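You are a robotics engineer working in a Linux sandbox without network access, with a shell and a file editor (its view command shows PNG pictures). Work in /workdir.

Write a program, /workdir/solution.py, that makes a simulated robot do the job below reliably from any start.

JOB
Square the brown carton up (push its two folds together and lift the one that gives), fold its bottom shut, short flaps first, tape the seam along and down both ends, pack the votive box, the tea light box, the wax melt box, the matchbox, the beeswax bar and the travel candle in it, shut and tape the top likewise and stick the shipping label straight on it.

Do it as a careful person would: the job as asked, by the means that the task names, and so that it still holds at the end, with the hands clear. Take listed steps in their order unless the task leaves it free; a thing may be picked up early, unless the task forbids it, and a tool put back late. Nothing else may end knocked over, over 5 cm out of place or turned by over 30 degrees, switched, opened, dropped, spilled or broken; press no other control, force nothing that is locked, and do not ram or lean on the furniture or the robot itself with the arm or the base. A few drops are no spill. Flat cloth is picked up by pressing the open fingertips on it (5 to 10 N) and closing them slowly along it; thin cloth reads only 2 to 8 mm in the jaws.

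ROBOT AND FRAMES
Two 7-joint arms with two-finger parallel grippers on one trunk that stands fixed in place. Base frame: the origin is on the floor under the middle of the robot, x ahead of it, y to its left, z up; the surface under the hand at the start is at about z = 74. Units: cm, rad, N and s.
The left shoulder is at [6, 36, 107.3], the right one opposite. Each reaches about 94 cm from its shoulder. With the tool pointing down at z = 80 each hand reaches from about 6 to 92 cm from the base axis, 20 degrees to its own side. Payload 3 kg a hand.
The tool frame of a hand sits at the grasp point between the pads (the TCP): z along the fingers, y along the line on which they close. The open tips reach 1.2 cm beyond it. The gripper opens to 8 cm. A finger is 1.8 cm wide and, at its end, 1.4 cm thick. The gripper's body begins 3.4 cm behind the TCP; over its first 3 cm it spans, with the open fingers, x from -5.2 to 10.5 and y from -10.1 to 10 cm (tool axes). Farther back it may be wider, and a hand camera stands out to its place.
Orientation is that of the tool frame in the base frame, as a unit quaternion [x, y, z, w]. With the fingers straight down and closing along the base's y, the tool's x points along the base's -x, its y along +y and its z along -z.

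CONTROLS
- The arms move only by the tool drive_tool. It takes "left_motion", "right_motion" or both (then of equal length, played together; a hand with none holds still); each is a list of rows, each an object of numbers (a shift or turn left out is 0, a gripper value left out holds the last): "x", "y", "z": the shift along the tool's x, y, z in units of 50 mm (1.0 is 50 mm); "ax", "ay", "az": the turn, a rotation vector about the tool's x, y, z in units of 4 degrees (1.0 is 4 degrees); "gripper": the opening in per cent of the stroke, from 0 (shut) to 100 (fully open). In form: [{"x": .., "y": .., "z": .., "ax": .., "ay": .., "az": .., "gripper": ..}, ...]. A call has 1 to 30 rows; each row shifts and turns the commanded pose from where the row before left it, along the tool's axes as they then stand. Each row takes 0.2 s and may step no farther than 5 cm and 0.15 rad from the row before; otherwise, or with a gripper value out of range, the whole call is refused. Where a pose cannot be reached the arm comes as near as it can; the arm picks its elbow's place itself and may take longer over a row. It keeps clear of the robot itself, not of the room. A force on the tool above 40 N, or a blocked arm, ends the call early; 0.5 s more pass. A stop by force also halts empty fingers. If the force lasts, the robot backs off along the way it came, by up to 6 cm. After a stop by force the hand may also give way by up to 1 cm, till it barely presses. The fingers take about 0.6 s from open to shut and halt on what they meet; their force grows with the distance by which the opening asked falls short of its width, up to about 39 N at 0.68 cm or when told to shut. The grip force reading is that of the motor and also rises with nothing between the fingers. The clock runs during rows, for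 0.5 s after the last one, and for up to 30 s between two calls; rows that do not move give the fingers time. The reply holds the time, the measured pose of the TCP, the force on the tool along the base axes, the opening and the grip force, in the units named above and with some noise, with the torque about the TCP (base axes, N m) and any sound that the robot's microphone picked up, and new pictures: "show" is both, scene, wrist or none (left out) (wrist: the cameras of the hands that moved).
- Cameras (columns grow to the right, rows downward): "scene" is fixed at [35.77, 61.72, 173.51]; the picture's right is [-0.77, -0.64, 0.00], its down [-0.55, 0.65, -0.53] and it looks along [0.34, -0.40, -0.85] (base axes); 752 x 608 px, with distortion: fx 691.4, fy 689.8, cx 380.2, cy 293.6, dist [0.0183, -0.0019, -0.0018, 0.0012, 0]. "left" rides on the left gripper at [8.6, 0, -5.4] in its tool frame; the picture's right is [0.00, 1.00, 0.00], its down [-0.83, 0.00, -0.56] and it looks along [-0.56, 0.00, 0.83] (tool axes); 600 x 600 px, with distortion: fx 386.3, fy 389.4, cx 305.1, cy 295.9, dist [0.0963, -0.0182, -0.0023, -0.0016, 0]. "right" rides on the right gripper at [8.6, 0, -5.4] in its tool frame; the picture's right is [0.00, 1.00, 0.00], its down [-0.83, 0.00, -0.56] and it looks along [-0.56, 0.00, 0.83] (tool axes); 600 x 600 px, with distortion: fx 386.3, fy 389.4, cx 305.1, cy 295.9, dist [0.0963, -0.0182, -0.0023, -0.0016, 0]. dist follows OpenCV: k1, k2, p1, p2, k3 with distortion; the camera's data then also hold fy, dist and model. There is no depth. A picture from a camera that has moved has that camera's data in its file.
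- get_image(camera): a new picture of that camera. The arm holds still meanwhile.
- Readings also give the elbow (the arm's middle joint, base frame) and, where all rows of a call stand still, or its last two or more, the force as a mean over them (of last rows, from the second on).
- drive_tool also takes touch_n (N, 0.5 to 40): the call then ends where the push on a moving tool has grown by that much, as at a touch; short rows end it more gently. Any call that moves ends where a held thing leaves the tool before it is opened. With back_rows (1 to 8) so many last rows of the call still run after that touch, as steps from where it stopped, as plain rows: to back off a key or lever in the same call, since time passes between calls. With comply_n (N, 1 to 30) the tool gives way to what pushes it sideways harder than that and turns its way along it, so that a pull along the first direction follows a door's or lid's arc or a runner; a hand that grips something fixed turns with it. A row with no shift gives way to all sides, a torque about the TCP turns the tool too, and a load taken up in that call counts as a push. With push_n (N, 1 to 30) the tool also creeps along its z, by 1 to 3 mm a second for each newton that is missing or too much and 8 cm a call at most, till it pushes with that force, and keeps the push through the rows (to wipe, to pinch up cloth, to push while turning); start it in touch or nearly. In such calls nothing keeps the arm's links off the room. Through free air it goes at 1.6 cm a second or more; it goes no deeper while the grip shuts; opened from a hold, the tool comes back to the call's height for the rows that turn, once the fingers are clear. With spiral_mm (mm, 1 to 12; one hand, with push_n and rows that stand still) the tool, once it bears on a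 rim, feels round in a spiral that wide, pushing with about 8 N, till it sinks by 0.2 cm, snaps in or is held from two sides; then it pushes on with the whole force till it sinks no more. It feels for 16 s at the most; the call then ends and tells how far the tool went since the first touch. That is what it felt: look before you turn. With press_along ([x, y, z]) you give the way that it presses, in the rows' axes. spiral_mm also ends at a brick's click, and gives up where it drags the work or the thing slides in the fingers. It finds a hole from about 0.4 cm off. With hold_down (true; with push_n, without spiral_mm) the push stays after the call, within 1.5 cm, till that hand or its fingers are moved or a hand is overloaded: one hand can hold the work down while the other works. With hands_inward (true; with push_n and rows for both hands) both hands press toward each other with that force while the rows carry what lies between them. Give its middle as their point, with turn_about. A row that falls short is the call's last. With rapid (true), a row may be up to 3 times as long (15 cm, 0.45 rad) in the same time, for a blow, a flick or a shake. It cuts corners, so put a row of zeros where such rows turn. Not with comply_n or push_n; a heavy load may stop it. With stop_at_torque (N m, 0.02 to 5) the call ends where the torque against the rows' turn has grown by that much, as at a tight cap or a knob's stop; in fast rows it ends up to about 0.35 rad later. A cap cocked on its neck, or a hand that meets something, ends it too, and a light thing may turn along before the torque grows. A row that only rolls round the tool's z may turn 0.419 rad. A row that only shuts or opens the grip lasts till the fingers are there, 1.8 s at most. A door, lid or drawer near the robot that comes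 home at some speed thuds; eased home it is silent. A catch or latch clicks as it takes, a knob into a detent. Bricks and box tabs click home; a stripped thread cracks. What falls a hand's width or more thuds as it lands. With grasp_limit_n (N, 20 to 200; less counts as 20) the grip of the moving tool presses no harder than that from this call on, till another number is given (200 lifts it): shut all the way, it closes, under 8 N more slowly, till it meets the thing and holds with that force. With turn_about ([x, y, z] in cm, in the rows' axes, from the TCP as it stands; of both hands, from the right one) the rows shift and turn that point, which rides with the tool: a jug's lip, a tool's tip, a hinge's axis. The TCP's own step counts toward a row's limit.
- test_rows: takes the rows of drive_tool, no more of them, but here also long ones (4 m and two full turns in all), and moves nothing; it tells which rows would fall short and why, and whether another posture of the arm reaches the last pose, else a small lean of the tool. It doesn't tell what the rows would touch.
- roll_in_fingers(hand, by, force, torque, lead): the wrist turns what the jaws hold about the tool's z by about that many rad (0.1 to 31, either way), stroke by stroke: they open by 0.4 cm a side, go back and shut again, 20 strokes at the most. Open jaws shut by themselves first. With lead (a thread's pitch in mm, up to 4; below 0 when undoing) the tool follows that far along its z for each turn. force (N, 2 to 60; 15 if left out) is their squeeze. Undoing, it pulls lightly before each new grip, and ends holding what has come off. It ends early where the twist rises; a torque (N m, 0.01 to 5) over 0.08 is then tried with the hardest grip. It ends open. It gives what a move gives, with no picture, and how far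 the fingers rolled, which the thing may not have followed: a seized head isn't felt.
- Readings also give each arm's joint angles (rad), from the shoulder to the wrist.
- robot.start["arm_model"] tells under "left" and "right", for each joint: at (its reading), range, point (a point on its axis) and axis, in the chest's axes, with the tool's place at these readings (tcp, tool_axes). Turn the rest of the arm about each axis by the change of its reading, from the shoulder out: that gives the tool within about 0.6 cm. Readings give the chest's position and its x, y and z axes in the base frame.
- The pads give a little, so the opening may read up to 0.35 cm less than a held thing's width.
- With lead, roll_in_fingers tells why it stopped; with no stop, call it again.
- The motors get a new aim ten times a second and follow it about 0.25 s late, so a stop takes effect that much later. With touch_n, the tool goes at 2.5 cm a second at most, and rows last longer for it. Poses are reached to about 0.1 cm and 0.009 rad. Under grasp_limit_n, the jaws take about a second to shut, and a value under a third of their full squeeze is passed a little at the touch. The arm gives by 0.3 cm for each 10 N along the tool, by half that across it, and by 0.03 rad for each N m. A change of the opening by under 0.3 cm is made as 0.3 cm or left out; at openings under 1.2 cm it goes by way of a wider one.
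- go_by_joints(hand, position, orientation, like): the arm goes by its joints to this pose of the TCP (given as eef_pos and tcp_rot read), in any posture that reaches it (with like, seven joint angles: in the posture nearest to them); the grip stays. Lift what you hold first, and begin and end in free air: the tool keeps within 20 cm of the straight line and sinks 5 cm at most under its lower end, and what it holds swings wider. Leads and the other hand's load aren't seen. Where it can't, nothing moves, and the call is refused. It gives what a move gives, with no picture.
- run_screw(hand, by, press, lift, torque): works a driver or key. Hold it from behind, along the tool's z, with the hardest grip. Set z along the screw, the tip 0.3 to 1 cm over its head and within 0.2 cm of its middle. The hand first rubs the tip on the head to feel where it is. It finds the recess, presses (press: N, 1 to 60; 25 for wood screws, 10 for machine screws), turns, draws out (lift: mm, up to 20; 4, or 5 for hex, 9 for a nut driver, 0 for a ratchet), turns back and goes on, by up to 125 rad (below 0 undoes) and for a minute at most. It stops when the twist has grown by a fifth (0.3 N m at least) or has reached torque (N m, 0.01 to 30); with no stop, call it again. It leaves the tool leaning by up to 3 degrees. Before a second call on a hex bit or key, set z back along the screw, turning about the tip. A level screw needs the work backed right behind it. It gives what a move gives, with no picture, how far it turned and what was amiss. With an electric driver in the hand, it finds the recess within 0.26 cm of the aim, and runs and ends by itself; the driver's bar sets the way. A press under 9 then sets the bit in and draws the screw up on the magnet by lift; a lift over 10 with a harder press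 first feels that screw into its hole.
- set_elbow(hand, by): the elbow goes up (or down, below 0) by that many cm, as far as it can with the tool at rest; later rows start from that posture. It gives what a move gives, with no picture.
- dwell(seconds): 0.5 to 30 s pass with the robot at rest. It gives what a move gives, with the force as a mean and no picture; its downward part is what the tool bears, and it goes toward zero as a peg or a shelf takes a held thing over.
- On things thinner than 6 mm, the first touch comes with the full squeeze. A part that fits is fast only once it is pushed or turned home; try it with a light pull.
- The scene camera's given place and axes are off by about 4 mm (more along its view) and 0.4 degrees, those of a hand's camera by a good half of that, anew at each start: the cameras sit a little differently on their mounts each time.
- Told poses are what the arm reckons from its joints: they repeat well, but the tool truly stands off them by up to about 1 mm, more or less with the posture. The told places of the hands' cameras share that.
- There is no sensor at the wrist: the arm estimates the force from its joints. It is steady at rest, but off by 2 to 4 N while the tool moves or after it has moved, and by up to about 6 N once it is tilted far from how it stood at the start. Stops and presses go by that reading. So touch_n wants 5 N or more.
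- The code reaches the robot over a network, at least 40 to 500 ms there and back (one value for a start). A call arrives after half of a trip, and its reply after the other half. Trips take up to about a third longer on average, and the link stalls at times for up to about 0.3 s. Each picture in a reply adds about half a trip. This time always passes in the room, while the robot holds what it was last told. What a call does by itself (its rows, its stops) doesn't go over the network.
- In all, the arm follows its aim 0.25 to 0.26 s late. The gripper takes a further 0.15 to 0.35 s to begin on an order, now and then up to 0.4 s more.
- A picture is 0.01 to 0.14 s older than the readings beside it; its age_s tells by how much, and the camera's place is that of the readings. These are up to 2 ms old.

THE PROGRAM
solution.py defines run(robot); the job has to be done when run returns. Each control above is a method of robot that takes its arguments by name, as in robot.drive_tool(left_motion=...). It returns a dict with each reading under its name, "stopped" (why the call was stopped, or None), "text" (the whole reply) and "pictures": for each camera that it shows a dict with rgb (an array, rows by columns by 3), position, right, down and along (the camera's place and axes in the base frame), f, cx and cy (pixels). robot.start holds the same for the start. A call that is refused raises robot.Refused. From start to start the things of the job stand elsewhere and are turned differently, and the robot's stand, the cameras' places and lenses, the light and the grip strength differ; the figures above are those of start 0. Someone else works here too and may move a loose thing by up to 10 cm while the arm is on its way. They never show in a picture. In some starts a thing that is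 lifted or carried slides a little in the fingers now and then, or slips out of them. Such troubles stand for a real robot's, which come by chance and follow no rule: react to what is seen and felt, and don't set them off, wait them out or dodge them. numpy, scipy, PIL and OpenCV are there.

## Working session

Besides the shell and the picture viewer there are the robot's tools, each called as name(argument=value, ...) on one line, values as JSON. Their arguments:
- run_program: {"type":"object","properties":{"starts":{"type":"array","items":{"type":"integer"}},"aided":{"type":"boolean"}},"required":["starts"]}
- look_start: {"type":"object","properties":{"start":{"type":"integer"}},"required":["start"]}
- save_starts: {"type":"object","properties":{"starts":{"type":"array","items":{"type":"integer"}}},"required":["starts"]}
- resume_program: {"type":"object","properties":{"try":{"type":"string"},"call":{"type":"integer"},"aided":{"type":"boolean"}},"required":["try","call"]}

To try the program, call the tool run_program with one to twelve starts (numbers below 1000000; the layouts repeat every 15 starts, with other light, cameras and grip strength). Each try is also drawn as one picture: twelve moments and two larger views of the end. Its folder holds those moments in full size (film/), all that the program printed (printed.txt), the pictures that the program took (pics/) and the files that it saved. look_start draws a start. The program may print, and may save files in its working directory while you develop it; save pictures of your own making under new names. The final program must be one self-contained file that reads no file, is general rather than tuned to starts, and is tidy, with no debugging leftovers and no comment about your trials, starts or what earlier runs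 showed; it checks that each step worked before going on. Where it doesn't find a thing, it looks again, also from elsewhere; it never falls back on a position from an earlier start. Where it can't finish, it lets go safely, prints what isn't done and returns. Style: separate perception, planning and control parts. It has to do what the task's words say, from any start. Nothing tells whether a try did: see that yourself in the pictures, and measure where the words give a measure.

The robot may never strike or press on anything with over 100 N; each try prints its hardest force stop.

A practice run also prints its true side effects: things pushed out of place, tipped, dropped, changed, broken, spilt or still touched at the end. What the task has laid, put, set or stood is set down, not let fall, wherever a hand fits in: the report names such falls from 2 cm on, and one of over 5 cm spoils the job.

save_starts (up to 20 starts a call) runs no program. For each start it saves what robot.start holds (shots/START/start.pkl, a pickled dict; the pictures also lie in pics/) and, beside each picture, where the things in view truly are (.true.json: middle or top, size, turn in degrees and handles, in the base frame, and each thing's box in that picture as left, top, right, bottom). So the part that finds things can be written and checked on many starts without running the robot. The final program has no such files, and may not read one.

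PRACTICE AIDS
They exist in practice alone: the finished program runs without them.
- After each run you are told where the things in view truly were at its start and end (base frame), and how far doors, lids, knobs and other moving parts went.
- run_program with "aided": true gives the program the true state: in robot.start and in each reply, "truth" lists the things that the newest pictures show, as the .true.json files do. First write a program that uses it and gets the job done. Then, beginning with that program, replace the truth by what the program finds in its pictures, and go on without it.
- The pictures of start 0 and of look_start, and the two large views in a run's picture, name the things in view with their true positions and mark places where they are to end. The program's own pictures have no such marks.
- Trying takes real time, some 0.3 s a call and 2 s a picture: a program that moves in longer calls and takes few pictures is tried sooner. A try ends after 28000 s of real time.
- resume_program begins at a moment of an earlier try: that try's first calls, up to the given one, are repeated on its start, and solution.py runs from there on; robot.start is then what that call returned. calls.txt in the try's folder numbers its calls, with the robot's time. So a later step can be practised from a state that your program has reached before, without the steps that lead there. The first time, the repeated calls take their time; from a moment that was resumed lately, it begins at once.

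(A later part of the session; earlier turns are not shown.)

```bash
cd /workdir; for f in a_core b_see c_plan d_control e_job; do diff -u bak/$f.py dev/$f.py; done
```

```text
--- bak/a_core.py	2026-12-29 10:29:36.230018217 +0000
+++ dev/a_core.py	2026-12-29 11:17:24.935473892 +0000
@@ -34,6 +34,10 @@
     """A move ended early."""
 
 
+class OutOfReach(Failed):
+    """The hands that are free cannot see a thing or get at it."""
+
+
 def unit(v):
     v = np.asarray(v, float)
     return v / np.linalg.norm(v)
--- bak/b_see.py	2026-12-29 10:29:36.230687623 +0000
+++ dev/b_see.py	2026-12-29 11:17:24.937539540 +0000
@@ -235,6 +235,18 @@
     return any(all(share(view, x, 0) - share(view, x, 5.5) > 0.5 for x in (-8, -4, 0, 4, 8)) for view in views)
 
 
+def tail_taped(views, top, end):
+    """Whether tape runs well down the far end wall (1) or the near one (-1): its colour is deeper than the card's on both sides."""
+    x = end * (LONG / 2 + CARD)
+
+    def saturation(view, y, z):
+        patch = view.draw([top.carry(box((x, y - 0.8, z - 0.25), (x, y + 0.8, z + 0.25)))]) & ~view.hidden
+        return np.median(view.saturation[patch]) if patch.any() else np.nan
+
+    return any(all(saturation(view, 0, z) - saturation(view, y, z) > 0.05 for y in (-5, 5) for z in (-2, -3, -4))
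+               for view in views if end * top.local(view.camera.p)[0] > abs(x))
+
+
 def shows_good(view, name, pose):
     """Whether the good's colour shows where it would be at this pose. Glare may hide most of it."""
     patch = view.draw([pose.carry(good_shape(name))]) & ~view.hidden
@@ -279,9 +291,13 @@
     return found
 
 
-def find_goods(view, names, covers, known):
-    """The goods that stand on the table in this view. Two of them share a colour, so each patch goes to the better fit."""
-    places = [(quality, name, pose) for name in names for pose, quality in fit_good(view, name, covers, known.get(name)) if quality > 0.62]
+def find_goods(view, names, covers, known, aside=()):
+    """The goods that stand on the table in this view; those `aside` may be cut off, so only a clear fit counts for them.
+
+    Two of the goods share a colour, so each patch goes to the better fit.
+    """
+    places = [(quality, name, pose) for name in names for pose, quality in fit_good(view, name, covers, known.get(name))
+              if quality > (0.75 if name in aside else 0.62)]
     found = {}
     for _, name, pose in sorted(places, key=lambda place: -place[0]):
         if name not in found and all(np.linalg.norm(pose.p - other.p) > 2.8 for other in found.values()):
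--- bak/c_plan.py	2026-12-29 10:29:36.231400932 +0000
+++ dev/c_plan.py	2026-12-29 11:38:16.537857132 +0000
@@ -76,6 +76,12 @@
     return Pose.placing([8.6, 0, -5.4], eye, rot(np.cross(Z, ahead), 24) @ tool_axes(sight, -ahead), 8)
 
 
+def beyond_far_wall(top):
+    """The left hand with its camera out beyond the carton's far wall, looking back at it."""
+    e1 = top.R[:, 0]
+    return within_reach(LEFT, Pose(top.at(LONG / 2 + 8, 1, 13), tool_axes(sin(20) * e1 - cos(20) * Z, e1), 8), 2)
+
+
 def gap(points, others):
     return float(cKDTree(points).query(others)[0].min(initial=99))
 
@@ -235,14 +241,24 @@
     return poses
 
 
-def sliding_way(poses, obstacles):
-    """The way of the open fingertips on the gun's roll, through as many of its poses as there is room for."""
-    best = []
-    for tilt, off, jaw in ((0, 0, 6), (10, 0, 6), (-10, 0, 6), (11, 3.6, 3.5), (-11, -3.6, 3.5)):
-        for turn in range(0, 360, 15):
-            touch = Pose.placing([0, 0, TIP], GUN_HUB + off * heading(turn), rot(Z, turn) @ rot(Y, tilt) @ DOWN, jaw)
-            way = itertools.takewhile(lambda hand: judge_grip(hand, obstacles, RIGHT) > 0, (gun * touch for gun in poses))
-            best = max(best, list(way), key=len)
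+def gun_holds():
+    """The hand's holds on the lying gun, in the gun's frame and plainest first: pressed on its roll, or else pinching its handle."""
+    for tilt, off, jaw in ((0, 0, 6), (10, 0, 6), (11, 3.6, 3.5), (23, 3.6, 3.5), (35, 3.6, 3.5)):
+        for side, turn in itertools.product((1, -1), range(0, 360, 15)):
+            tip = GUN_HUB + side * off * heading(turn) + 0.9 * sin(tilt) * Z
+            yield Pose.placing([0, 0, TIP], tip, rot(Z, turn) @ rot(Y, side * tilt) @ DOWN, jaw), False
+    for roll, pitch, along, turn in itertools.product((0, 11, -11, 22, -22), (0, -15, 15, -30, 30), (-13, -10, -7), (0, 180)):
+        pinch = Pose([along, -1.7, 0.3], rot(X, roll) @ rot(Y, pitch) @ rot(Z, turn) @ DOWN, 5)
+        if hand_gap(pinch, pinch.jaw, cloud(GUN_PARTS[1:])) > 0.3:
+            yield pinch, True
+
+
+def sliding_way(hand, poses, obstacles):
+    """The hand's way with the gun through as many of its poses as there is room for, and whether it pinches the handle."""
+    best = [], False
+    for hold, pinched in gun_holds():
+        way = list(itertools.takewhile(lambda pose: judge_grip(pose, obstacles, hand) > 0, (gun * hold for gun in poses)))
+        best = max(best, (way, pinched), key=lambda choice: len(choice[0]) * (0.7 if choice[1] else 1))
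     return best
 
 
--- bak/d_control.py	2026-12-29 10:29:36.231791807 +0000
+++ dev/d_control.py	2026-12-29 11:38:16.538670828 +0000
@@ -415,8 +415,9 @@
         """Raise the gun about its heavy head, which would sag in the fingers if lifted level, and carry it low to the far wall."""
         arms, start = self.arms, self.gun(*self.START)
         low = carried_low(Pose(start.p - 4 * self.e2, rot(self.e1, -40) @ start.R), self.grip, 1.0)
+        leaning = Pose(start.p - 4 * self.e2 - 5 * Z, low.R)
         arms.move(RIGHT, *gun_turn(arms.aim[RIGHT], low.R, self.grip, 0.3), step=2.5, turn=5)
-        arms.travel({RIGHT: [beside(self.top, low), low, start]}, step=2.5)
+        arms.travel({RIGHT: [beside(self.top, low), low, leaning, start]}, step=3.5)
 
     def allow_for(self, slide):
         """Go on with the gun as it now sits in the fingers, unless that is too far off."""
@@ -470,7 +471,12 @@
     def along_seam(self):
         say("|top")  #D
         landing = self.over_far_corner()
-        for along, slope in ((landing - 0.3, 87), (landing - 1.1, 88), (5, 95)):
+        for along in landing - np.arange(0.3, 1.2, 0.2):
+            height = self.roller()[2]
+            self.roll((along, height - 0.3, 87), step=0.6)
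+            if self.roller()[2] > height - 0.15:
+                break
+        for along, slope in ((along - 0.8, 88), (5, 95)):
             self.roll((along, self.roller()[2] - 0.3, slope), step=0.6)
         # The roller now bears on the top, whose height is known: that tells where the handle really sits in the jaws.
         self.grip = self.grip.shifted((ROLLER_RADIUS - 0.05 - self.roller()[2]) * X)
@@ -524,21 +530,28 @@
 
 
 def return_gun(arms, place, grip, top):
-    """Carry the gun round the right side of the carton to just over its place."""
-    way = gun_turn(gun_grasp(place, grip), arms.aim[RIGHT].R, grip, 4.5)
-    arms.travel({RIGHT: [beside(top, arms.aim[RIGHT].shifted(Z)), *way[::-1]]}, step=2.5, turn=5)
-
-
-def slide_gun(arms, way):
-    """Press the open fingertips on the gun's roll and take it along over the table."""
-    arms.swing({RIGHT: [way[0].backed(26), way[0].backed(3)]})
-    arms.follow({RIGHT: [way[0].shifted(-0.5 * Z)]}, step=0.3, touch_n=9)
-    if arms.pose(RIGHT).p[2] > way[0].p[2] + 1:
-        raise Failed("the fingers did not come down on the gun's roll")
-    arms.press(RIGHT, [arms.aim[RIGHT]] * 8, 20, -Z)
-    for first in range(1, len(way), 9):
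-        arms.press(RIGHT, [pose.at_height(arms.aim[RIGHT].p[2]) for pose in way[first:first + 9]], 20, -Z, step=0.8, turn=3)
-    arms.shift(RIGHT, 6 * Z, step=1.5)
+    """Carry the gun round the right side of the carton to just over its place: low, and leaning to the side that it lies on."""
+    hand = arms.aim[RIGHT].shifted(Z)
+    clear = beside(top, hand.turned(top.R[:, 0], min(math.degrees(math.asin(-hand.R[2, 2])) - 45, 0), hand.p))
+    way = gun_turn(gun_grasp(place, grip), clear.R, grip, 2)
+    arms.travel({RIGHT: [clear, carried_low(between(clear, way[-1], 0.4), grip, 2), *way[::-1]]}, step=3.5, turn=6)
+
+
+def slide_gun(arms, hand, way, pinched):
+    """Take the gun along over the table, by its handle or with the open fingertips pressed on its roll."""
+    arms.swing({hand: [within_reach(hand, way[0].shifted(height * Z), spare) for height, spare in ((26, 1.5), (14, 0.5), (4, 0))]})
+    arms.follow({hand: [way[0] if pinched else way[0].shifted(-0.5 * Z)]}, step=0.3, touch_n=9)
+    if arms.pose(hand).p[2] > way[0].p[2] + 1:
+        raise Failed("the fingers did not come down on the gun as it seemed to lie")
+    if pinched:
+        arms.set_jaw(hand, 0)
+        arms.move(hand, *[pose.opened(None) for pose in way[1:]], step=0.8, turn=3)
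+        arms.set_jaw(hand, way[0].jaw)
+    else:
+        arms.press(hand, [arms.aim[hand]] * 8, 20, -Z)
+        for first in range(1, len(way), 9):
+            arms.press(hand, [pose.at_height(arms.aim[hand].p[2]) for pose in way[first:first + 9]], 20, -Z, step=0.8, turn=3)
+    arms.move(hand, within_reach(hand, arms.aim[hand].shifted(7 * Z), 0), step=1.5)
 
 
 def lay_gun_down(arms, grasp):
--- bak/e_job.py	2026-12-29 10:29:36.232078596 +0000
+++ dev/e_job.py	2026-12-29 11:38:16.539022060 +0000
@@ -9,8 +9,8 @@
 GOODS_LOOKS = [((56, 44, 120), (72, 44)), ((58, 22, 116), (78, 22)), ((58, 62, 116), (76, 60)),
                ((70, 46, 114), (78, 36)), ((44, 36, 114), (62, 36)), ((58, 12, 118), (72, -4))]
 CARTON_LOOKS = [((54, 14, 122), (72, 7)), ((52, 28, 120), (70, 18)), ((58, 6, 118), (74, -4))]
-TOOL_LOOKS = [((56, -26, 120), (74, -26)), ((60, -42, 114), (78, -38)), ((58, -12, 116), (76, -18)), ((48, -34, 114), (68, -30)),
-              ((78, -18, 108), (80, 10))]
+TOOL_LOOKS = [((56, -26, 120), (74, -26)), ((60, -42, 114), (78, -38)), ((58, -12, 116), (76, -18)), ((48, -34, 114), (68, -30))]
+LOOKS_BEHIND = {RIGHT: ((78, -18, 108), (80, 10)), LEFT: ((78, 38, 108), (82, 14))}
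 # Where the cameras go, ahead of a known carton and to its side, when it stands free and when the left hand is on it.
 FREE_LOOKS, HELD_LOOKS = ((-20, 22), (-24, 19), (-8, 28)), ((-4, 30), (4, 28), (-10, 32))
 
@@ -20,10 +20,10 @@
 
     def __init__(self, robot):
         self.arms = Arms(robot)
-        self.white, self.goods, self.packed = {}, {}, []
+        self.white, self.goods, self.packed, self.carton_views, self.doubts = {}, {}, [], [], []
         self.carton = self.gun = self.gun_place = self.gun_seat = self.gun_slid = self.feeder = self.station = self.table_end = None
         self.held = self.load = self.put_back = None
-        self.taped = self.carton_disturbed = False
+        self.carton_disturbed = self.gun_astray = False
 
     # Looking ----------------------------------------------------------------------------------------------------------
 
@@ -56,10 +56,10 @@
         """What has a colour like that of card, or hides it."""
         return self.gun_parts()[1:2] + self.held_parts() + [pose.carry(good_shape(name)) for name, pose in self.goods.items() if name in (CANDLE, BEESWAX)]
 
-    def note_goods(self, view):
+    def note_goods(self, view, aside=()):
         """Update the places of the goods that this view shows, and give their names. One in another's place is mistaken for it."""
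         names = [name for name in SLOTS if name not in self.packed and name != self.held]
-        found = find_goods(view, names, self.gun_parts() + self.carton_cover() + self.held_parts(), self.goods)
+        found = find_goods(view, names, self.gun_parts() + self.carton_cover() + self.held_parts(), self.goods, aside)
         unseen = [pose for name, pose in self.goods.items() if name not in found]
         found = {name: pose for name, pose in found.items() if all(np.linalg.norm(pose.p - other.p) > 2.8 for other in unseen)}
         self.goods.update(found)
@@ -78,14 +78,16 @@
             self.goods.pop(name, None)
         raise Failed(f"the {' and the '.join(sorted(missing))} cannot be found")
 
-    def find_gun(self):
-        for eye, target in TOOL_LOOKS:
-            gun, quality = fit_gun(self.look(RIGHT, eye, target), self.gun, self.carton_cover())
+    def find_gun(self, hands=HANDS):
+        for hand, look in [(RIGHT, look) for look in TOOL_LOOKS] + [(hand, LOOKS_BEHIND[hand]) for hand in LOOKS_BEHIND if hand in hands]:
+            gun, quality = fit_gun(self.look(hand, *look), self.gun, self.carton_cover())
             cmp_flat("red tape gun", gun, quality)  #D
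+            if hand == LEFT:
+                self.park(LEFT)
             if quality > 0.55:
                 self.gun = gun
                 return
-        raise Failed("the tape gun cannot be found")
+        raise OutOfReach("the tape gun cannot be found")
 
     def find_label(self):
         for eye, target in TOOL_LOOKS:
@@ -106,7 +108,7 @@
                                else fit_lying_carton(views, guess, self.lookalikes()))
             cmp_carton(carton, quality, views)  #D
             if quality > 0.5 and carton.values[0] > TABLE_EDGE:
-                self.carton, self.carton_disturbed, self.taped = carton, False, standing and seam_taped(views, carton.top)
+                self.carton, self.carton_disturbed, self.carton_views = carton, False, views
                 return carton
         raise Failed("the carton is not where or as it should be")
 
@@ -144,6 +146,8 @@
             try:
                 return step(*arguments)
             except Failed as why:
+                if isinstance(why, OutOfReach) and hands != HANDS:
+                    raise
                 print(f"Trying again: {why}")
                 failed(self)  #D
                 self.let_go(hands)
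@@ -158,7 +162,7 @@
     def check_goods(self, *needed):
         """From close by: are the goods where they were seen?"""
         before = dict(self.goods)
-        seen = self.note_goods(self.view(LEFT))
+        seen = self.note_goods(self.view(LEFT), set(SLOTS) - set(needed))
         for name in needed: cmp_flat(name, self.goods[name] if name in seen else None, 0)  #D
         if set(needed) - seen or any(np.linalg.norm(self.goods[n].p - before[n].p) > 2.2 for n in seen & set(before)):
             raise Failed("the goods are not where they were seen")
@@ -278,7 +282,7 @@
             say(f"UNSEEN {name}")  #D
             if any(name in self.note_goods(self.look(LEFT, *look)) for look in GOODS_LOOKS):
                 raise Failed(f"the {name} has not got into the carton")
-            print(f"The {name} does not show at its place in the carton.")
+            self.doubts.append(f"the {name} does not show at its place in the carton")
         see_packed(self, name)  #D
         self.packed.append(name)
 
@@ -369,26 +373,38 @@
             raise Failed("the tape gun is not where it was seen")
         self.gun = gun
 
-    def tidy_gun(self, leeway=4):
+    def slide_gun_home(self, obstacles, hands):
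+        """Slide the gun toward its place, as far as the right hand can or else the left."""
+        for hand in hands[::-1]:
+            if hand == LEFT:
+                self.park(RIGHT)
+            (x, y, _), side = self.gun.p, SIDE[hand]
+            if side * (y - self.carton.rim.p[1]) > -14:
+                self.refit_gun(self.look(hand, (min(x, 77), side * max(side * y + 22, 18 + 16 * (hand == LEFT)), 108), self.gun.p))
+            way, pinched = sliding_way(hand, plan_slide(self.gun, self.gun_place, obstacles), obstacles)
+            say(f"stray {hand[0]} {self.gun.p[0]:.0f},{self.gun.p[1]:.0f},{self.gun.yaw:.0f} n{len(way)}{'p' * pinched}")  #D
+            if len(way) > 1:
+                slide_gun(self.arms, hand, way, pinched)
+                self.gun = way[-1] * way[0].inverse() * self.gun
+                return self.park(LEFT) if hand == LEFT else None
+        raise OutOfReach("the tape gun lies out of reach")
+
+    def tidy_gun(self, leeway=4, hands=HANDS):
         """See to it that the gun lies at its place, or within `leeway` of it and ready to be taken."""
-        left_hand = [self.arms.pose(LEFT).carry(box(*corners)) for corners in hand_boxes(8)]
-        obstacles = np.vstack([cloud([*self.carton.parts(), self.feeder, BACK_OF_TABLE, *left_hand]), goods_cloud(self.goods)])
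-        for _ in range(6):
-            self.find_gun()
-            off, (x, y, _) = self.gun.apart(self.gun_place), self.gun.p
+        busy = [] if LEFT in hands else [self.arms.pose(LEFT).carry(box(*corners)) for corners in hand_boxes(8)]
+        obstacles = np.vstack([cloud([*self.carton.parts(), self.feeder, BACK_OF_TABLE, *busy]), goods_cloud(self.goods)])
+        self.gun_astray = True
+        for _ in range(7):
+            self.find_gun(hands)
+            off = self.gun.apart(self.gun_place)
             if off < 3 or off < leeway and judge_grip(gun_grasp(self.gun).opened(6), obstacles, RIGHT) > 0:
+                self.gun_astray = False
                 return
-            self.refit_gun(self.look(RIGHT, (min(x, 77), min(y - 22, -18), 108), self.gun.p))
-            way = sliding_way(plan_slide(self.gun, self.gun_place, obstacles), obstacles)
-            say(f"stray {self.gun.p[0]:.0f},{self.gun.p[1]:.0f},{self.gun.yaw:.0f} n{len(way)}")  #D
-            if len(way) < 2:
-                raise Failed("the tape gun lies out of reach")
-            slide_gun(self.arms, way)
-            self.gun = way[-1] * way[0].inverse() * self.gun
+            self.slide_gun_home(obstacles, hands)
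         raise Failed("the tape gun does not get back to its place")
 
     def pick_gun(self):
-        self.tidy_gun(9)
+        self.tidy_gun(9, [RIGHT])
         grasp = gun_grasp(self.gun).opened(8)
         self.arms.swing({RIGHT: [grasp.shifted(28 * Z), grasp.shifted(13 * Z)]})
         self.refit_gun(self.view(RIGHT))
@@ -413,7 +429,7 @@
     def start_tape(self):
         """Bring the gun to the far wall, held about as it was taken, and tape up that wall."""
         if self.carton_disturbed:
-            self.find_carton(self.carton, HELD_LOOKS, [RIGHT])
+            self.carton = self.find_carton(self.carton, HELD_LOOKS, [RIGHT]).with_flaps(90, 90)
         self.pick_gun()
         renew_hold(self.arms)
         self.carton_disturbed, taping = True, Taping(self.arms, self.carton.top)
@@ -423,7 +439,11 @@
         return taping
 
     def shut_and_tape(self):
-        """Gives whether the strip is in one piece."""
+        """Gives whether the strip is in one piece and runs down both ends."""
+        if self.gun_astray:
+            self.find_carton(self.carton)
+            self.park(LEFT)
+            self.tidy_gun(9)
         self.shut()
         whole = self.persist(self.start_tape, tries=5, hands=[RIGHT]).finish()
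         try:
@@ -433,25 +453,30 @@
             failed(self)  #D
             self.let_go([RIGHT])
         self.arms.shift(LEFT, 4 * Z, step=1)
-        if min(self.find_carton(self.carton).flaps[[LEFT_FLAP, RIGHT_FLAP]]) < 72 or not self.taped:
+        carton = self.find_carton(self.carton)
+        if min(carton.flaps[[LEFT_FLAP, RIGHT_FLAP]]) < 72 or not seam_taped(self.carton_views, carton.top):
             raise Failed("the tape does not hold the flaps")
-        return whole
+        self.arms.swing({LEFT: [beyond_far_wall(carton.top)]})
+        views = [*self.carton_views, self.view(LEFT)]
+        self.park(LEFT)
+        say(f"whole{whole:d} tails{[int(tail_taped(views, carton.top, end)) for end in (1, -1)]}")  #D
+        return whole and all(tail_taped(views, carton.top, end) for end in (1, -1))
 
     def seal(self):
-        for _ in range(2):
+        for _ in range(3):
             if self.persist(self.shut_and_tape, tries=4):
                 return
-            print("The tape has torn on the way, so another strip goes over it.")
-        self.persist(self.shut_and_tape)
+            print("The strip has torn on the way, or does not show on both end walls.")
+        self.doubts.append(f"the tape on the {'top' if self.carton.upright else 'bottom'} may be torn or too short")
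 
     def turn_upright(self):
         if not self.carton.upright:
             self.station = plan_station(self.gun, cloud(self.loose_parts()))
             turn_over(self.arms, self.find_carton(self.carton), self.station, self.confirm_carton)
             self.carton = StandingCarton(True, *self.station.p[:2], 0, 90, 0, 0, 0, 0)
-        self.find_carton(self.carton)
-        if self.taped:
-            self.carton = StandingCarton(False, *self.carton.values[:4], 90, 90, 90, 90)
+        carton = self.find_carton(self.carton)
+        if seam_taped(self.carton_views, carton.top):
+            self.carton = StandingCarton(False, *carton.values[:4], 90, 90, 90, 90)
             raise Failed("the carton still stands bottom up")
 
     def flare(self):
@@ -529,4 +554,4 @@
             job.let_go()
             return
     job.park(RIGHT)
-    print("The carton is packed, taped and labelled.")
+    print(f"The carton is shut and labelled, but {'; '.join(job.doubts)}." if job.doubts else "The carton is packed, taped and labelled.")
```

```bash
cd /workdir/dev; sed -n 1,200p e_job.py
```

```text
from d_control import *  #D
from b_see import *  #D


# ======================================================================================================================
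# The job: look, plan, act, and check each step
# ======================================================================================================================

GOODS_LOOKS = [((56, 44, 120), (72, 44)), ((58, 22, 116), (78, 22)), ((58, 62, 116), (76, 60)),
               ((70, 46, 114), (78, 36)), ((44, 36, 114), (62, 36)), ((58, 12, 118), (72, -4))]
CARTON_LOOKS = [((54, 14, 122), (72, 7)), ((52, 28, 120), (70, 18)), ((58, 6, 118), (74, -4))]
TOOL_LOOKS = [((56, -26, 120), (74, -26)), ((60, -42, 114), (78, -38)), ((58, -12, 116), (76, -18)), ((48, -34, 114), (68, -30))]
LOOKS_BEHIND = {RIGHT: ((78, -18, 108), (80, 10)), LEFT: ((78, 38, 108), (82, 14))}
# Where the cameras go, ahead of a known carton and to its side, when it stands free and when the left hand is on it.
FREE_LOOKS, HELD_LOOKS = ((-20, 22), (-24, 19), (-8, 28)), ((-4, 30), (4, 28), (-10, 32))


class Job:
    """What is known of the table, and the steps that change it."""

    def __init__(self, robot):
        self.arms = Arms(robot)
        self.white, self.goods, self.packed, self.carton_views, self.doubts = {}, {}, [], [], []
        self.carton = self.gun = self.gun_place = self.gun_seat = self.gun_slid = self.feeder = self.station = self.table_end = None
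        self.held = self.load = self.put_back = None
        self.carton_disturbed = self.gun_astray = False

    # Looking ----------------------------------------------------------------------------------------------------------

    def view(self, hand):
        reply = self.arms.picture(hand)
        view = View(reply, hand, self.white.get(hand))
        self.white[hand] = view.white
        keep(reply, hand, view)  #D
        return view

    def look(self, hand, eye, target):
        self.arms.rise(106, [hand])
        self.arms.jump(hand, eye_pose(eye, (*target, TABLE)[:3]))
        return self.view(hand)

    def park(self, hand):
        self.arms.rise(106, [hand])
        self.arms.jump(hand, PARK[hand])

    def gun_parts(self):
        return [self.gun.carry(part) for part in GUN_PARTS] if self.gun else []

    def loose_parts(self):
        return self.gun_parts() + [pose.carry(good_shape(name)) for name, pose in self.goods.items()]

    def held_parts(self):
        return [self.arms.pose(LEFT).carry(self.load)] if self.held else []

    def lookalikes(self):
        """What has a colour like that of card, or hides it."""
        return self.gun_parts()[1:2] + self.held_parts() + [pose.carry(good_shape(name)) for name, pose in self.goods.items() if name in (CANDLE, BEESWAX)]

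    def note_goods(self, view, aside=()):
        """Update the places of the goods that this view shows, and give their names. One in another's place is mistaken for it."""
        names = [name for name in SLOTS if name not in self.packed and name != self.held]
        found = find_goods(view, names, self.gun_parts() + self.carton_cover() + self.held_parts(), self.goods, aside)
        unseen = [pose for name, pose in self.goods.items() if name not in found]
        found = {name: pose for name, pose in found.items() if all(np.linalg.norm(pose.p - other.p) > 2.8 for other in unseen)}
        self.goods.update(found)
        return set(found)

    def carton_cover(self):
        return self.carton.parts() if isinstance(self.carton, StandingCarton) else []

    def find_goods(self, names):
        missing = set(names)
        for eye, target in GOODS_LOOKS:
            missing -= self.note_goods(self.look(LEFT, eye, target))
            if not missing:
                return
        for name in missing:
            self.goods.pop(name, None)
        raise Failed(f"the {' and the '.join(sorted(missing))} cannot be found")

    def find_gun(self, hands=HANDS):
        for hand, look in [(RIGHT, look) for look in TOOL_LOOKS] + [(hand, LOOKS_BEHIND[hand]) for hand in LOOKS_BEHIND if hand in hands]:
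            gun, quality = fit_gun(self.look(hand, *look), self.gun, self.carton_cover())
            cmp_flat("red tape gun", gun, quality)  #D
            if hand == LEFT:
                self.park(LEFT)
            if quality > 0.55:
                self.gun = gun
                return
        raise OutOfReach("the tape gun cannot be found")

    def find_label(self):
        for eye, target in TOOL_LOOKS:
            label, quality = fit_label(self.look(RIGHT, eye, target))
            cmp_flat("shipping label", label, quality)  #D
            if quality > 0.8:
                return label
        raise Failed("the label cannot be found")

    def find_carton(self, guess, offsets=FREE_LOOKS, hands=HANDS):
        """Fit the carton to views from both sides, and from other places if it does not fit."""
        standing = isinstance(guess, StandingCarton)
        middle = guess.rim.p if standing else guess.middle
        for x, y in offsets:
            eyes = {hand: (max(middle[0] + x, 40), np.clip(middle[1], 0, 16) + SIDE[hand] * y, max(middle[2] + 23, 112)) for hand in hands}
            views = [self.look(hand, eye, middle - 3 * Z) for hand, eye in eyes.items()]
            carton, quality = (fit_standing_carton(views, guess, self.lookalikes()) if standing
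                               else fit_lying_carton(views, guess, self.lookalikes()))
            cmp_carton(carton, quality, views)  #D
            if quality > 0.5 and carton.values[0] > TABLE_EDGE:
                self.carton, self.carton_disturbed, self.carton_views = carton, False, views
                return carton
        raise Failed("the carton is not where or as it should be")

    def confirm_carton(self, hands=HANDS):
        """From just above the carton: has anybody moved it since it was looked at?"""
        share = agreement([self.view(hand) for hand in hands], self.carton.parts(), self.lookalikes())
        if share < 0.8: say(f"confirm {share:.2f}")  #D
        if share < 0.2:
            raise Failed("the carton has moved")

    # Trying again -----------------------------------------------------------------------------------------------------

    def let_go(self, hands=HANDS):
        """Put back what is held, and take the hands clear."""
        arms, put_back, self.put_back = self.arms, self.put_back, None
        for hand in hands:
            arms.forget_aim(hand)
        try:
            if put_back:
                put_back()
        except Failed as why:
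            print(f"Could not put it back: {why}")
            failed(self)  #D
        self.held = None
        for hand in hands:
            if arms.aim[hand].p[2] < 105:
                arms.set_jaw(hand, min(arms.jaw(hand) + 1.5, 8))
                arms.follow({hand: [arms.aim[hand].backed(4)]}, step=1)
        with contextlib.suppress(Stopped):
            arms.rise(108, hands)

    def persist(self, step, *arguments, tries=3, hands=HANDS):
        """Do a step that begins by looking and ends by checking, anew where it fails."""
        for _ in range(tries - 1):
            try:
                return step(*arguments)
            except Failed as why:
                if isinstance(why, OutOfReach) and hands != HANDS:
                    raise
                print(f"Trying again: {why}")
                failed(self)  #D
                self.let_go(hands)
        return step(*arguments)

    # The goods --------------------------------------------------------------------------------------------------------

    def free_level(self):
        """The height above which nothing on the left half of the table is in the way."""
        return max(np.vstack(self.carton.parts())[:, 2].max(), TABLE + SIZE[VOTIVE][2]) + 2.5

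    def check_goods(self, *needed):
        """From close by: are the goods where they were seen?"""
        before = dict(self.goods)
        seen = self.note_goods(self.view(LEFT), set(SLOTS) - set(needed))
        for name in needed: cmp_flat(name, self.goods[name] if name in seen else None, 0)  #D
        if set(needed) - seen or any(np.linalg.norm(self.goods[n].p - before[n].p) > 2.2 for n in seen & set(before)):
            raise Failed("the goods are not where they were seen")

    def pick(self, name, grip):
        """Hover over the good, look at it once more, and take it."""
        arms, good = self.arms, self.goods[name]
        hover = within_reach(LEFT, (good * grip).backed(8).opened(8), 0.5)
        high = within_reach(LEFT, hover.at_height(max(hover.p[2], self.free_level() + 4, 90)), 2)
        arms.rise(high.p[2], [LEFT])
        arms.swing({LEFT: [high, hover]})
        self.check_goods(name)
        turn = 0 if name == CANDLE else wrap(self.goods[name].yaw - good.yaw, 90 if name == VOTIVE else 180)
        self.goods[name] = Pose.level(*self.goods[name].p, good.yaw + turn)
        grasp = self.goods[name] * grip
        self.held, self.load, self.put_back = name, grip.local(good_shape(name)), lambda: self.drop_off(grasp.opened(None))
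        grasp_good(arms, name, grasp)

    def carry(self, goal):
        self.arms.travel({LEFT: carrying_way(self.arms.aim[LEFT], goal, self.load, self.free_level())}, step=3, turn=6)

    def drop_off(self, grasp):
        """Take the good that is in the fingers back to where it stood."""
        if holds(self.arms, self.held):
            if np.linalg.norm((self.arms.aim[LEFT].p - grasp.p)[:2]) > 4:
                self.carry(grasp)
            set_down(self.arms, self.held, grasp)

    def move_good(self, name, grip, place):
        self.pick(name, grip)
        goal = (place * grip).opened(None)
        self.carry(goal)
        self.check_goods()
        set_down(self.arms, name, goal)
        self.held, self.put_back, self.goods[name] = None, None, place
```

```bash
cd /workdir/dev; sed -n 200,557p e_job.py
```

```text
        self.held, self.put_back, self.goods[name] = None, None, place
        self.arms.move(LEFT, within_reach(LEFT, self.arms.aim[LEFT].backed(6), 0), step=1.5)

    def packing_obstacles(self):
        return cloud(self.carton_cover() or StandingCarton(True, *self.station.p[:2], 0, 90, 0, -58, 0, -58).parts())

    def plan_fetch(self, awkward):
        """The move of one good that brings those named nearer to being ready for packing."""
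        present, reserved = cloud(self.carton.parts() + self.gun_parts()), self.packing_obstacles()
        if not self.carton_cover():
            brace = [brace_pose(self.carton).carry(box(*corners)) for corners in hand_boxes(0)[:3]]
            reserved = np.vstack([reserved, cloud(self.carton.shifted(4 * self.carton.across).parts() + brace)])
        return plan_fetch(awkward, self.goods, present, reserved, self.table_end)

    def lay_out_goods(self):
        """While the carton is still flat, fetch the goods that the hand could not get at once it stands."""
        for _ in range(8):
            hidden = hidden_goods(self.goods, self.packing_obstacles())
            fetch = hidden and self.plan_fetch(hidden)
            if not fetch:
                return
            try:
                self.move_good(*fetch)
            except Failed as why:
                print(f"Trying again: {why}")
                failed(self)  #D
                self.let_go()
            self.find_goods(SLOTS)

    def make_room(self, carton, lane):
        """Fetch the goods away that stand where the left hand is to brace the carton."""
        for name in list(self.goods):
            fetch = brace_room(carton, lane, goods_cloud({name: self.goods[name]})) < 0.1 and self.plan_fetch([name])
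            if fetch:
                say(f"room {name}")  #D
                self.move_good(*fetch)
                self.park(LEFT)

    def ready_grip(self, name):
        """The grip that takes the good for packing, once it or its neighbours have been moved to allow one."""
        for _ in range(5):
            self.find_goods([name])
            merit, grip = packing_grip(name, self.goods[name], np.vstack([self.packing_obstacles(), goods_cloud(self.goods, name)]))
            if merit > 0:
                return grip
            fetch = self.plan_fetch([name])
            if not fetch:
                break
            self.move_good(*fetch)
        raise Failed(f"there is no way to take the {name}")

    def pack_good(self, name):
        arms = self.arms
        if self.carton_disturbed:
            self.find_carton(self.carton)
            self.park(RIGHT)
        self.pick(name, self.ready_grip(name))
        goal = (slot_pose(self.carton, name) * grip_on(name, *SLOTS[name][2:])).opened(None)
        try:
            self.carry(goal)
            self.confirm_carton([LEFT])
            set_down(arms, name, goal, feel=name != TEA)
        except Failed as why:
            failed(self)  #D
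            arms.forget_aim(LEFT)
            self.carton_disturbed, lost = True, "left the tool" in str(why) or not holds(arms, name)
            if not lost or np.linalg.norm((arms.aim[LEFT].p - goal.p)[:2]) > 20:
                raise
            print(f"The {name} has slipped out over the carton: {why}")
            arms.set_jaw(LEFT, 6)
        self.held, self.put_back = None, None
        arms.shift(LEFT, 3.7 * Z, step=1)
        if name == TEA and arms.aim[LEFT].p[2] < self.carton.rim.p[2]:
            self.carton_disturbed = True
            push_aside(arms, self.carton.floor)
        arms.rise(101, [LEFT])
        self.check_packed(name)

    def check_packed(self, name):
        """From above the carton: is the good in its place, or at least no longer on the table?"""
        del self.goods[name]
        if not shows_good(self.view(LEFT), name, slot_pose(self.carton, name)):
            say(f"UNSEEN {name}")  #D
            if any(name in self.note_goods(self.look(LEFT, *look)) for look in GOODS_LOOKS):
                raise Failed(f"the {name} has not got into the carton")
            self.doubts.append(f"the {name} does not show at its place in the carton")
        see_packed(self, name)  #D
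        self.packed.append(name)

    def pack(self):
        self.persist(self.flare)
        self.park(RIGHT)
        for name in SLOTS:
            self.persist(self.pack_good, name, tries=6)

    # The carton -------------------------------------------------------------------------------------------------------

    def survey(self):
        self.find_gun()
        self.gun_place, self.feeder = self.gun, self.find_label().carry(FEEDER)
        self.park(RIGHT)
        self.table_end = find_table_end(self.look(LEFT, *GOODS_LOOKS[0]))
        self.find_goods(SLOTS)
        self.table_end = max(self.table_end, *(good.p[1] + 3 for good in self.goods.values()))
        say(f"end {self.table_end:.1f}")  #D
        for eye, target in CARTON_LOOKS:
            view = self.look(LEFT, eye, target)
            guess = find_flat_carton(view)
            carton, quality = fit_lying_carton([view], guess, self.lookalikes(), flat=True) if guess else (None, 0.0)
            cmp_carton(carton, quality, [view]) if guess else None  #D
            if quality > 0.6:
                self.carton, self.station = carton, plan_station(self.gun, cloud(self.gun_parts()))
                return
        raise Failed("the carton cannot be found")

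    def open_up(self):
        carton = self.find_carton(self.carton)
        for _ in range(2):
            if carton.skew < 6 and plan_lane(carton, cloud(self.loose_parts()))[1] < 0.7:
                by = plan_drag(carton, cloud(self.loose_parts()))
                say(f"drag {by[:2]}")  #D
                drag_flat_carton(self.arms, carton, by)
                carton = self.find_carton(carton.shifted(by))
        if carton.skew < 25:
            lane = plan_lane(carton, cloud(self.loose_parts()))[2]
            by = plan_opening_shift(carton, lane, cloud(self.loose_parts()))
            self.make_room(carton.shifted(by, 35), lane)
            self.arms.swing({hand: [pose.shifted(22 * Z), pose.shifted(12 * Z)] for hand, pose in fold_fingers(carton, lane).items()})
            self.confirm_carton()
            open_folds(self.arms, carton, fold_fingers(carton, lane), by)
            if self.find_carton(carton.shifted(by, 38)).skew < 25:
                raise Failed("the carton did not open")

    def square(self):
        if self.carton.skew < 25:
            self.persist(self.open_up)
        elif self.find_carton(self.carton).skew < 25:
            raise Failed("the carton has fallen flat")
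        if self.carton.skew < 70:
            lane = plan_creasing_lane(self.carton, cloud(self.loose_parts()))
            self.make_room(self.carton, lane)
            set_creases(self.arms, self.carton, lane, self.confirm_carton)
            if self.find_carton(self.carton.shifted(0, 83)).skew < 70:
                raise Failed("the carton does not stay square")

    def stand(self):
        if isinstance(self.carton, LyingCarton):
            carton, self.station = self.find_carton(self.carton), plan_station(self.gun, cloud(self.loose_parts()))
            self.park(LEFT)
            stand_up(self.arms, carton, self.station, self.confirm_carton)
            self.carton = StandingCarton(False, *self.station.p[:2], 0, carton.skew, 0, 0, 0, 0)
        self.find_carton(self.carton)

    def shut(self):
        """Shut the upper end, which the left hand then holds down."""
        carton = self.find_carton(self.carton)
        long = carton.flaps[[LEFT_FLAP, RIGHT_FLAP]]
        if min(long) > 72:
            return hold_seam(self.arms, carton.top)
        if max(long) < 20:
            fold_short_flaps(self.arms, carton, self.confirm_carton)
            carton = self.find_carton(carton.with_flaps(78, long.mean()))
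            if min(carton.flaps[[FAR_FLAP, NEAR_FLAP]]) < 45:
                raise Failed("a short flap did not stay down")
        shut_long_flaps(self.arms, carton, self.confirm_carton)
        carton = self.find_carton(carton.with_flaps(90, 90), HELD_LOOKS, [RIGHT])
        if min(carton.flaps[[LEFT_FLAP, RIGHT_FLAP]]) < 70:
            raise Failed("a long flap is not shut")

    def refit_gun(self, view):
        gun, quality = fit_gun(view, self.gun, self.carton_cover())
        cmp_flat("red tape gun", gun, quality)  #D
        if quality < 0.5 or gun.apart(self.gun) > 2.5:
            raise Failed("the tape gun is not where it was seen")
        self.gun = gun

    def slide_gun_home(self, obstacles, hands):
        """Slide the gun toward its place, as far as the right hand can or else the left."""
        for hand in hands[::-1]:
            if hand == LEFT:
                self.park(RIGHT)
            (x, y, _), side = self.gun.p, SIDE[hand]
            if side * (y - self.carton.rim.p[1]) > -14:
                self.refit_gun(self.look(hand, (min(x, 77), side * max(side * y + 22, 18 + 16 * (hand == LEFT)), 108), self.gun.p))
            way, pinched = sliding_way(hand, plan_slide(self.gun, self.gun_place, obstacles), obstacles)
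            say(f"stray {hand[0]} {self.gun.p[0]:.0f},{self.gun.p[1]:.0f},{self.gun.yaw:.0f} n{len(way)}{'p' * pinched}")  #D
            if len(way) > 1:
                slide_gun(self.arms, hand, way, pinched)
                self.gun = way[-1] * way[0].inverse() * self.gun
                return self.park(LEFT) if hand == LEFT else None
        raise OutOfReach("the tape gun lies out of reach")

    def tidy_gun(self, leeway=4, hands=HANDS):
        """See to it that the gun lies at its place, or within `leeway` of it and ready to be taken."""
        busy = [] if LEFT in hands else [self.arms.pose(LEFT).carry(box(*corners)) for corners in hand_boxes(8)]
        obstacles = np.vstack([cloud([*self.carton.parts(), self.feeder, BACK_OF_TABLE, *busy]), goods_cloud(self.goods)])
        self.gun_astray = True
        for _ in range(7):
            self.find_gun(hands)
            off = self.gun.apart(self.gun_place)
            if off < 3 or off < leeway and judge_grip(gun_grasp(self.gun).opened(6), obstacles, RIGHT) > 0:
                self.gun_astray = False
                return
            self.slide_gun_home(obstacles, hands)
        raise Failed("the tape gun does not get back to its place")

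    def pick_gun(self):
        self.tidy_gun(9, [RIGHT])
        grasp = gun_grasp(self.gun).opened(8)
        self.arms.swing({RIGHT: [grasp.shifted(28 * Z), grasp.shifted(13 * Z)]})
        self.refit_gun(self.view(RIGHT))
        take_gun(self.arms, gun_grasp(self.gun).opened(6))
        self.gun_seat = fit_gun_seat(self.view(RIGHT), self.arms.pose(RIGHT))[0]
        self.gun_slid, self.put_back = np.zeros(4), self.put_gun_back

    def gun_slide(self):
        """How far the gun has slid and turned in the fingers since it was taken. Turned far, its handle covers the lens."""
        if self.arms.jaw(RIGHT) < 1.5:
            raise Failed("the gun has slipped out of the fingers")
        seat, quality = fit_gun_seat(self.view(RIGHT), self.arms.pose(RIGHT), self.gun_seat)
        self.gun_slid = seat - self.gun_seat if quality > 0.7 else np.r_[self.gun_slid[:3], -25]
        if abs(self.gun_slid[0]) > 0.5 or abs(self.gun_slid[3]) > 2: say(f"slide{self.gun_slid[0]:.1f},{self.gun_slid[3]:.0f}q{quality:.1f}")  #D
        return self.gun_slid

    def put_gun_back(self):
        return_gun(self.arms, self.gun_place, gun_grip(self.gun_slide()), self.carton.top)
        lay_gun_down(self.arms, gun_grasp(self.gun_place, gun_grip(self.gun_slide() * [1, 1, 1, 0])))
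        self.gun, self.put_back = self.gun_place, None

    def start_tape(self):
        """Bring the gun to the far wall, held about as it was taken, and tape up that wall."""
        if self.carton_disturbed:
            self.carton = self.find_carton(self.carton, HELD_LOOKS, [RIGHT]).with_flaps(90, 90)
        self.pick_gun()
        renew_hold(self.arms)
        self.carton_disturbed, taping = True, Taping(self.arms, self.carton.top)
        taping.approach()
        taping.allow_for(self.gun_slide())
        taping.up_far_wall()
        return taping

    def shut_and_tape(self):
        """Gives whether the strip is in one piece and runs down both ends."""
        if self.gun_astray:
            self.find_carton(self.carton)
            self.park(LEFT)
            self.tidy_gun(9)
        self.shut()
        whole = self.persist(self.start_tape, tries=5, hands=[RIGHT]).finish()
        try:
            self.put_gun_back()
        except Failed as why:
            print(f"Trying again: {why}")
            failed(self)  #D
            self.let_go([RIGHT])
        self.arms.shift(LEFT, 4 * Z, step=1)
        carton = self.find_carton(self.carton)
        if min(carton.flaps[[LEFT_FLAP, RIGHT_FLAP]]) < 72 or not seam_taped(self.carton_views, carton.top):
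            raise Failed("the tape does not hold the flaps")
        self.arms.swing({LEFT: [beyond_far_wall(carton.top)]})
        views = [*self.carton_views, self.view(LEFT)]
        self.park(LEFT)
        say(f"whole{whole:d} tails{[int(tail_taped(views, carton.top, end)) for end in (1, -1)]}")  #D
        return whole and all(tail_taped(views, carton.top, end) for end in (1, -1))

    def seal(self):
        for _ in range(3):
            if self.persist(self.shut_and_tape, tries=4):
                return
            print("The strip has torn on the way, or does not show on both end walls.")
        self.doubts.append(f"the tape on the {'top' if self.carton.upright else 'bottom'} may be torn or too short")

    def turn_upright(self):
        if not self.carton.upright:
            self.station = plan_station(self.gun, cloud(self.loose_parts()))
            turn_over(self.arms, self.find_carton(self.carton), self.station, self.confirm_carton)
            self.carton = StandingCarton(True, *self.station.p[:2], 0, 90, 0, 0, 0, 0)
        carton = self.find_carton(self.carton)
        if seam_taped(self.carton_views, carton.top):
            self.carton = StandingCarton(False, *carton.values[:4], 90, 90, 90, 90)
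            raise Failed("the carton still stands bottom up")

    def flare(self):
        carton = self.find_carton(self.carton)
        flare_long_flaps(self.arms, carton, self.confirm_carton)
        if max(self.find_carton(carton.with_flaps(0, -58)).flaps[[LEFT_FLAP, RIGHT_FLAP]]) > -40:
            raise Failed("the long flaps do not stay out of the way")

    def pick_label(self, place):
        arms, label = self.arms, self.find_label()
        pinch = label_pinch(label)
        hover = pinch.shifted(17 * Z - 8 * label.R[:, 0])
        for posture in LABEL_POSTURES:
            arms.jump(RIGHT, hover, posture)
            if arms.reaches(RIGHT, [pinch.shifted(-5 * label.R[:, 0]), pinch, hover, laying_pose(place, 58), laying_pose(place, 14)]):
                break
        seen, quality = fit_label(self.view(RIGHT))
        cmp_flat("shipping label", seen, quality)  #D
        if quality < 0.6 or seen.apart(label) > 2.5:
            raise Failed("the label is not where it was seen")
        take_label(arms, between(label, seen, 0.5))

    def put_label_on(self):
        arms, top = self.arms, self.find_carton(self.carton).top
        place = top * LABEL_PLACE
        arms.swing({LEFT: [Pose(top.at(0, 14, 16), tool_axes(-Z, top.R[:, 1]), 8)]})
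        hold_left_flap(arms, top)
        self.pick_label(place)
        renew_hold(arms)
        self.view(RIGHT)  #D
        for lowest, shift in ((14, 0), (12, 0.6), (11.5, -0.3)):
            stick_label(arms, place.shifted(shift * top.R[:, 1]), lowest)
            stuck, quality = fit_label(self.view(RIGHT), place.p[2])
            if quality > 0.5 and stuck.apart(place) < 6:
                break
            print("Trying again: the label has stayed on the finger")
        else:
            raise Failed("the label does not come off the finger")
        smooth_label(arms, between(place, stuck, 0.5))
        arms.shift(LEFT, 4 * Z, step=1)
        self.park(LEFT)

    def check_label(self):
        place = self.find_carton(self.carton).top * LABEL_PLACE
        for eye in (place.at(-14, -8, 28), place.at(-6, -16, 28), place.at(-18, 2, 30)):
            stuck, quality = fit_label(self.look(RIGHT, eye, place.p), place.p[2])
            cmp_flat("shipping label", stuck, quality); say(f"label off {place.local(stuck.p).round(1)} {stuck.yaw - place.yaw:.1f}" if stuck else "")  #D
            if quality > 0.6 and stuck.apart(place) < 3:
                return
        raise Failed("the label does not lie straight on the carton")


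def run(robot):
    job = Job(robot)
    steps = [("find the things", job.survey, 2),
             ("lay the goods out", job.lay_out_goods, 2),
             ("square the carton up", job.square, 3),
             ("stand it bottom up", job.stand, 3),
             ("shut and tape the bottom", job.seal, 1),
             ("put the tape gun aside", job.tidy_gun, 3),
             ("turn the carton over", job.turn_upright, 3),
             ("pack the goods", job.pack, 1),
             ("shut and tape the top", job.seal, 1),
             ("stick the label on", job.put_label_on, 3),
             ("get the label straight", job.check_label, 1),
             ("put the tape gun back", job.tidy_gun, 3)]
    steps = restore(job, steps)  #D
    for done, (what, step, tries) in enumerate(steps):
        if stage(job, what): return  #D
        try:
            job.persist(step, tries=tries)
        except Failed as why:
            failed(job)  #D
            print(f"Stopped: {why}. Not done: {'; '.join(what for what, _, _ in steps[done:])}.")
            job.let_go()
            return
    job.park(RIGHT)
    print(f"The carton is shut and labelled, but {'; '.join(job.doubts)}." if job.doubts else "The carton is packed, taped and labelled.")
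```

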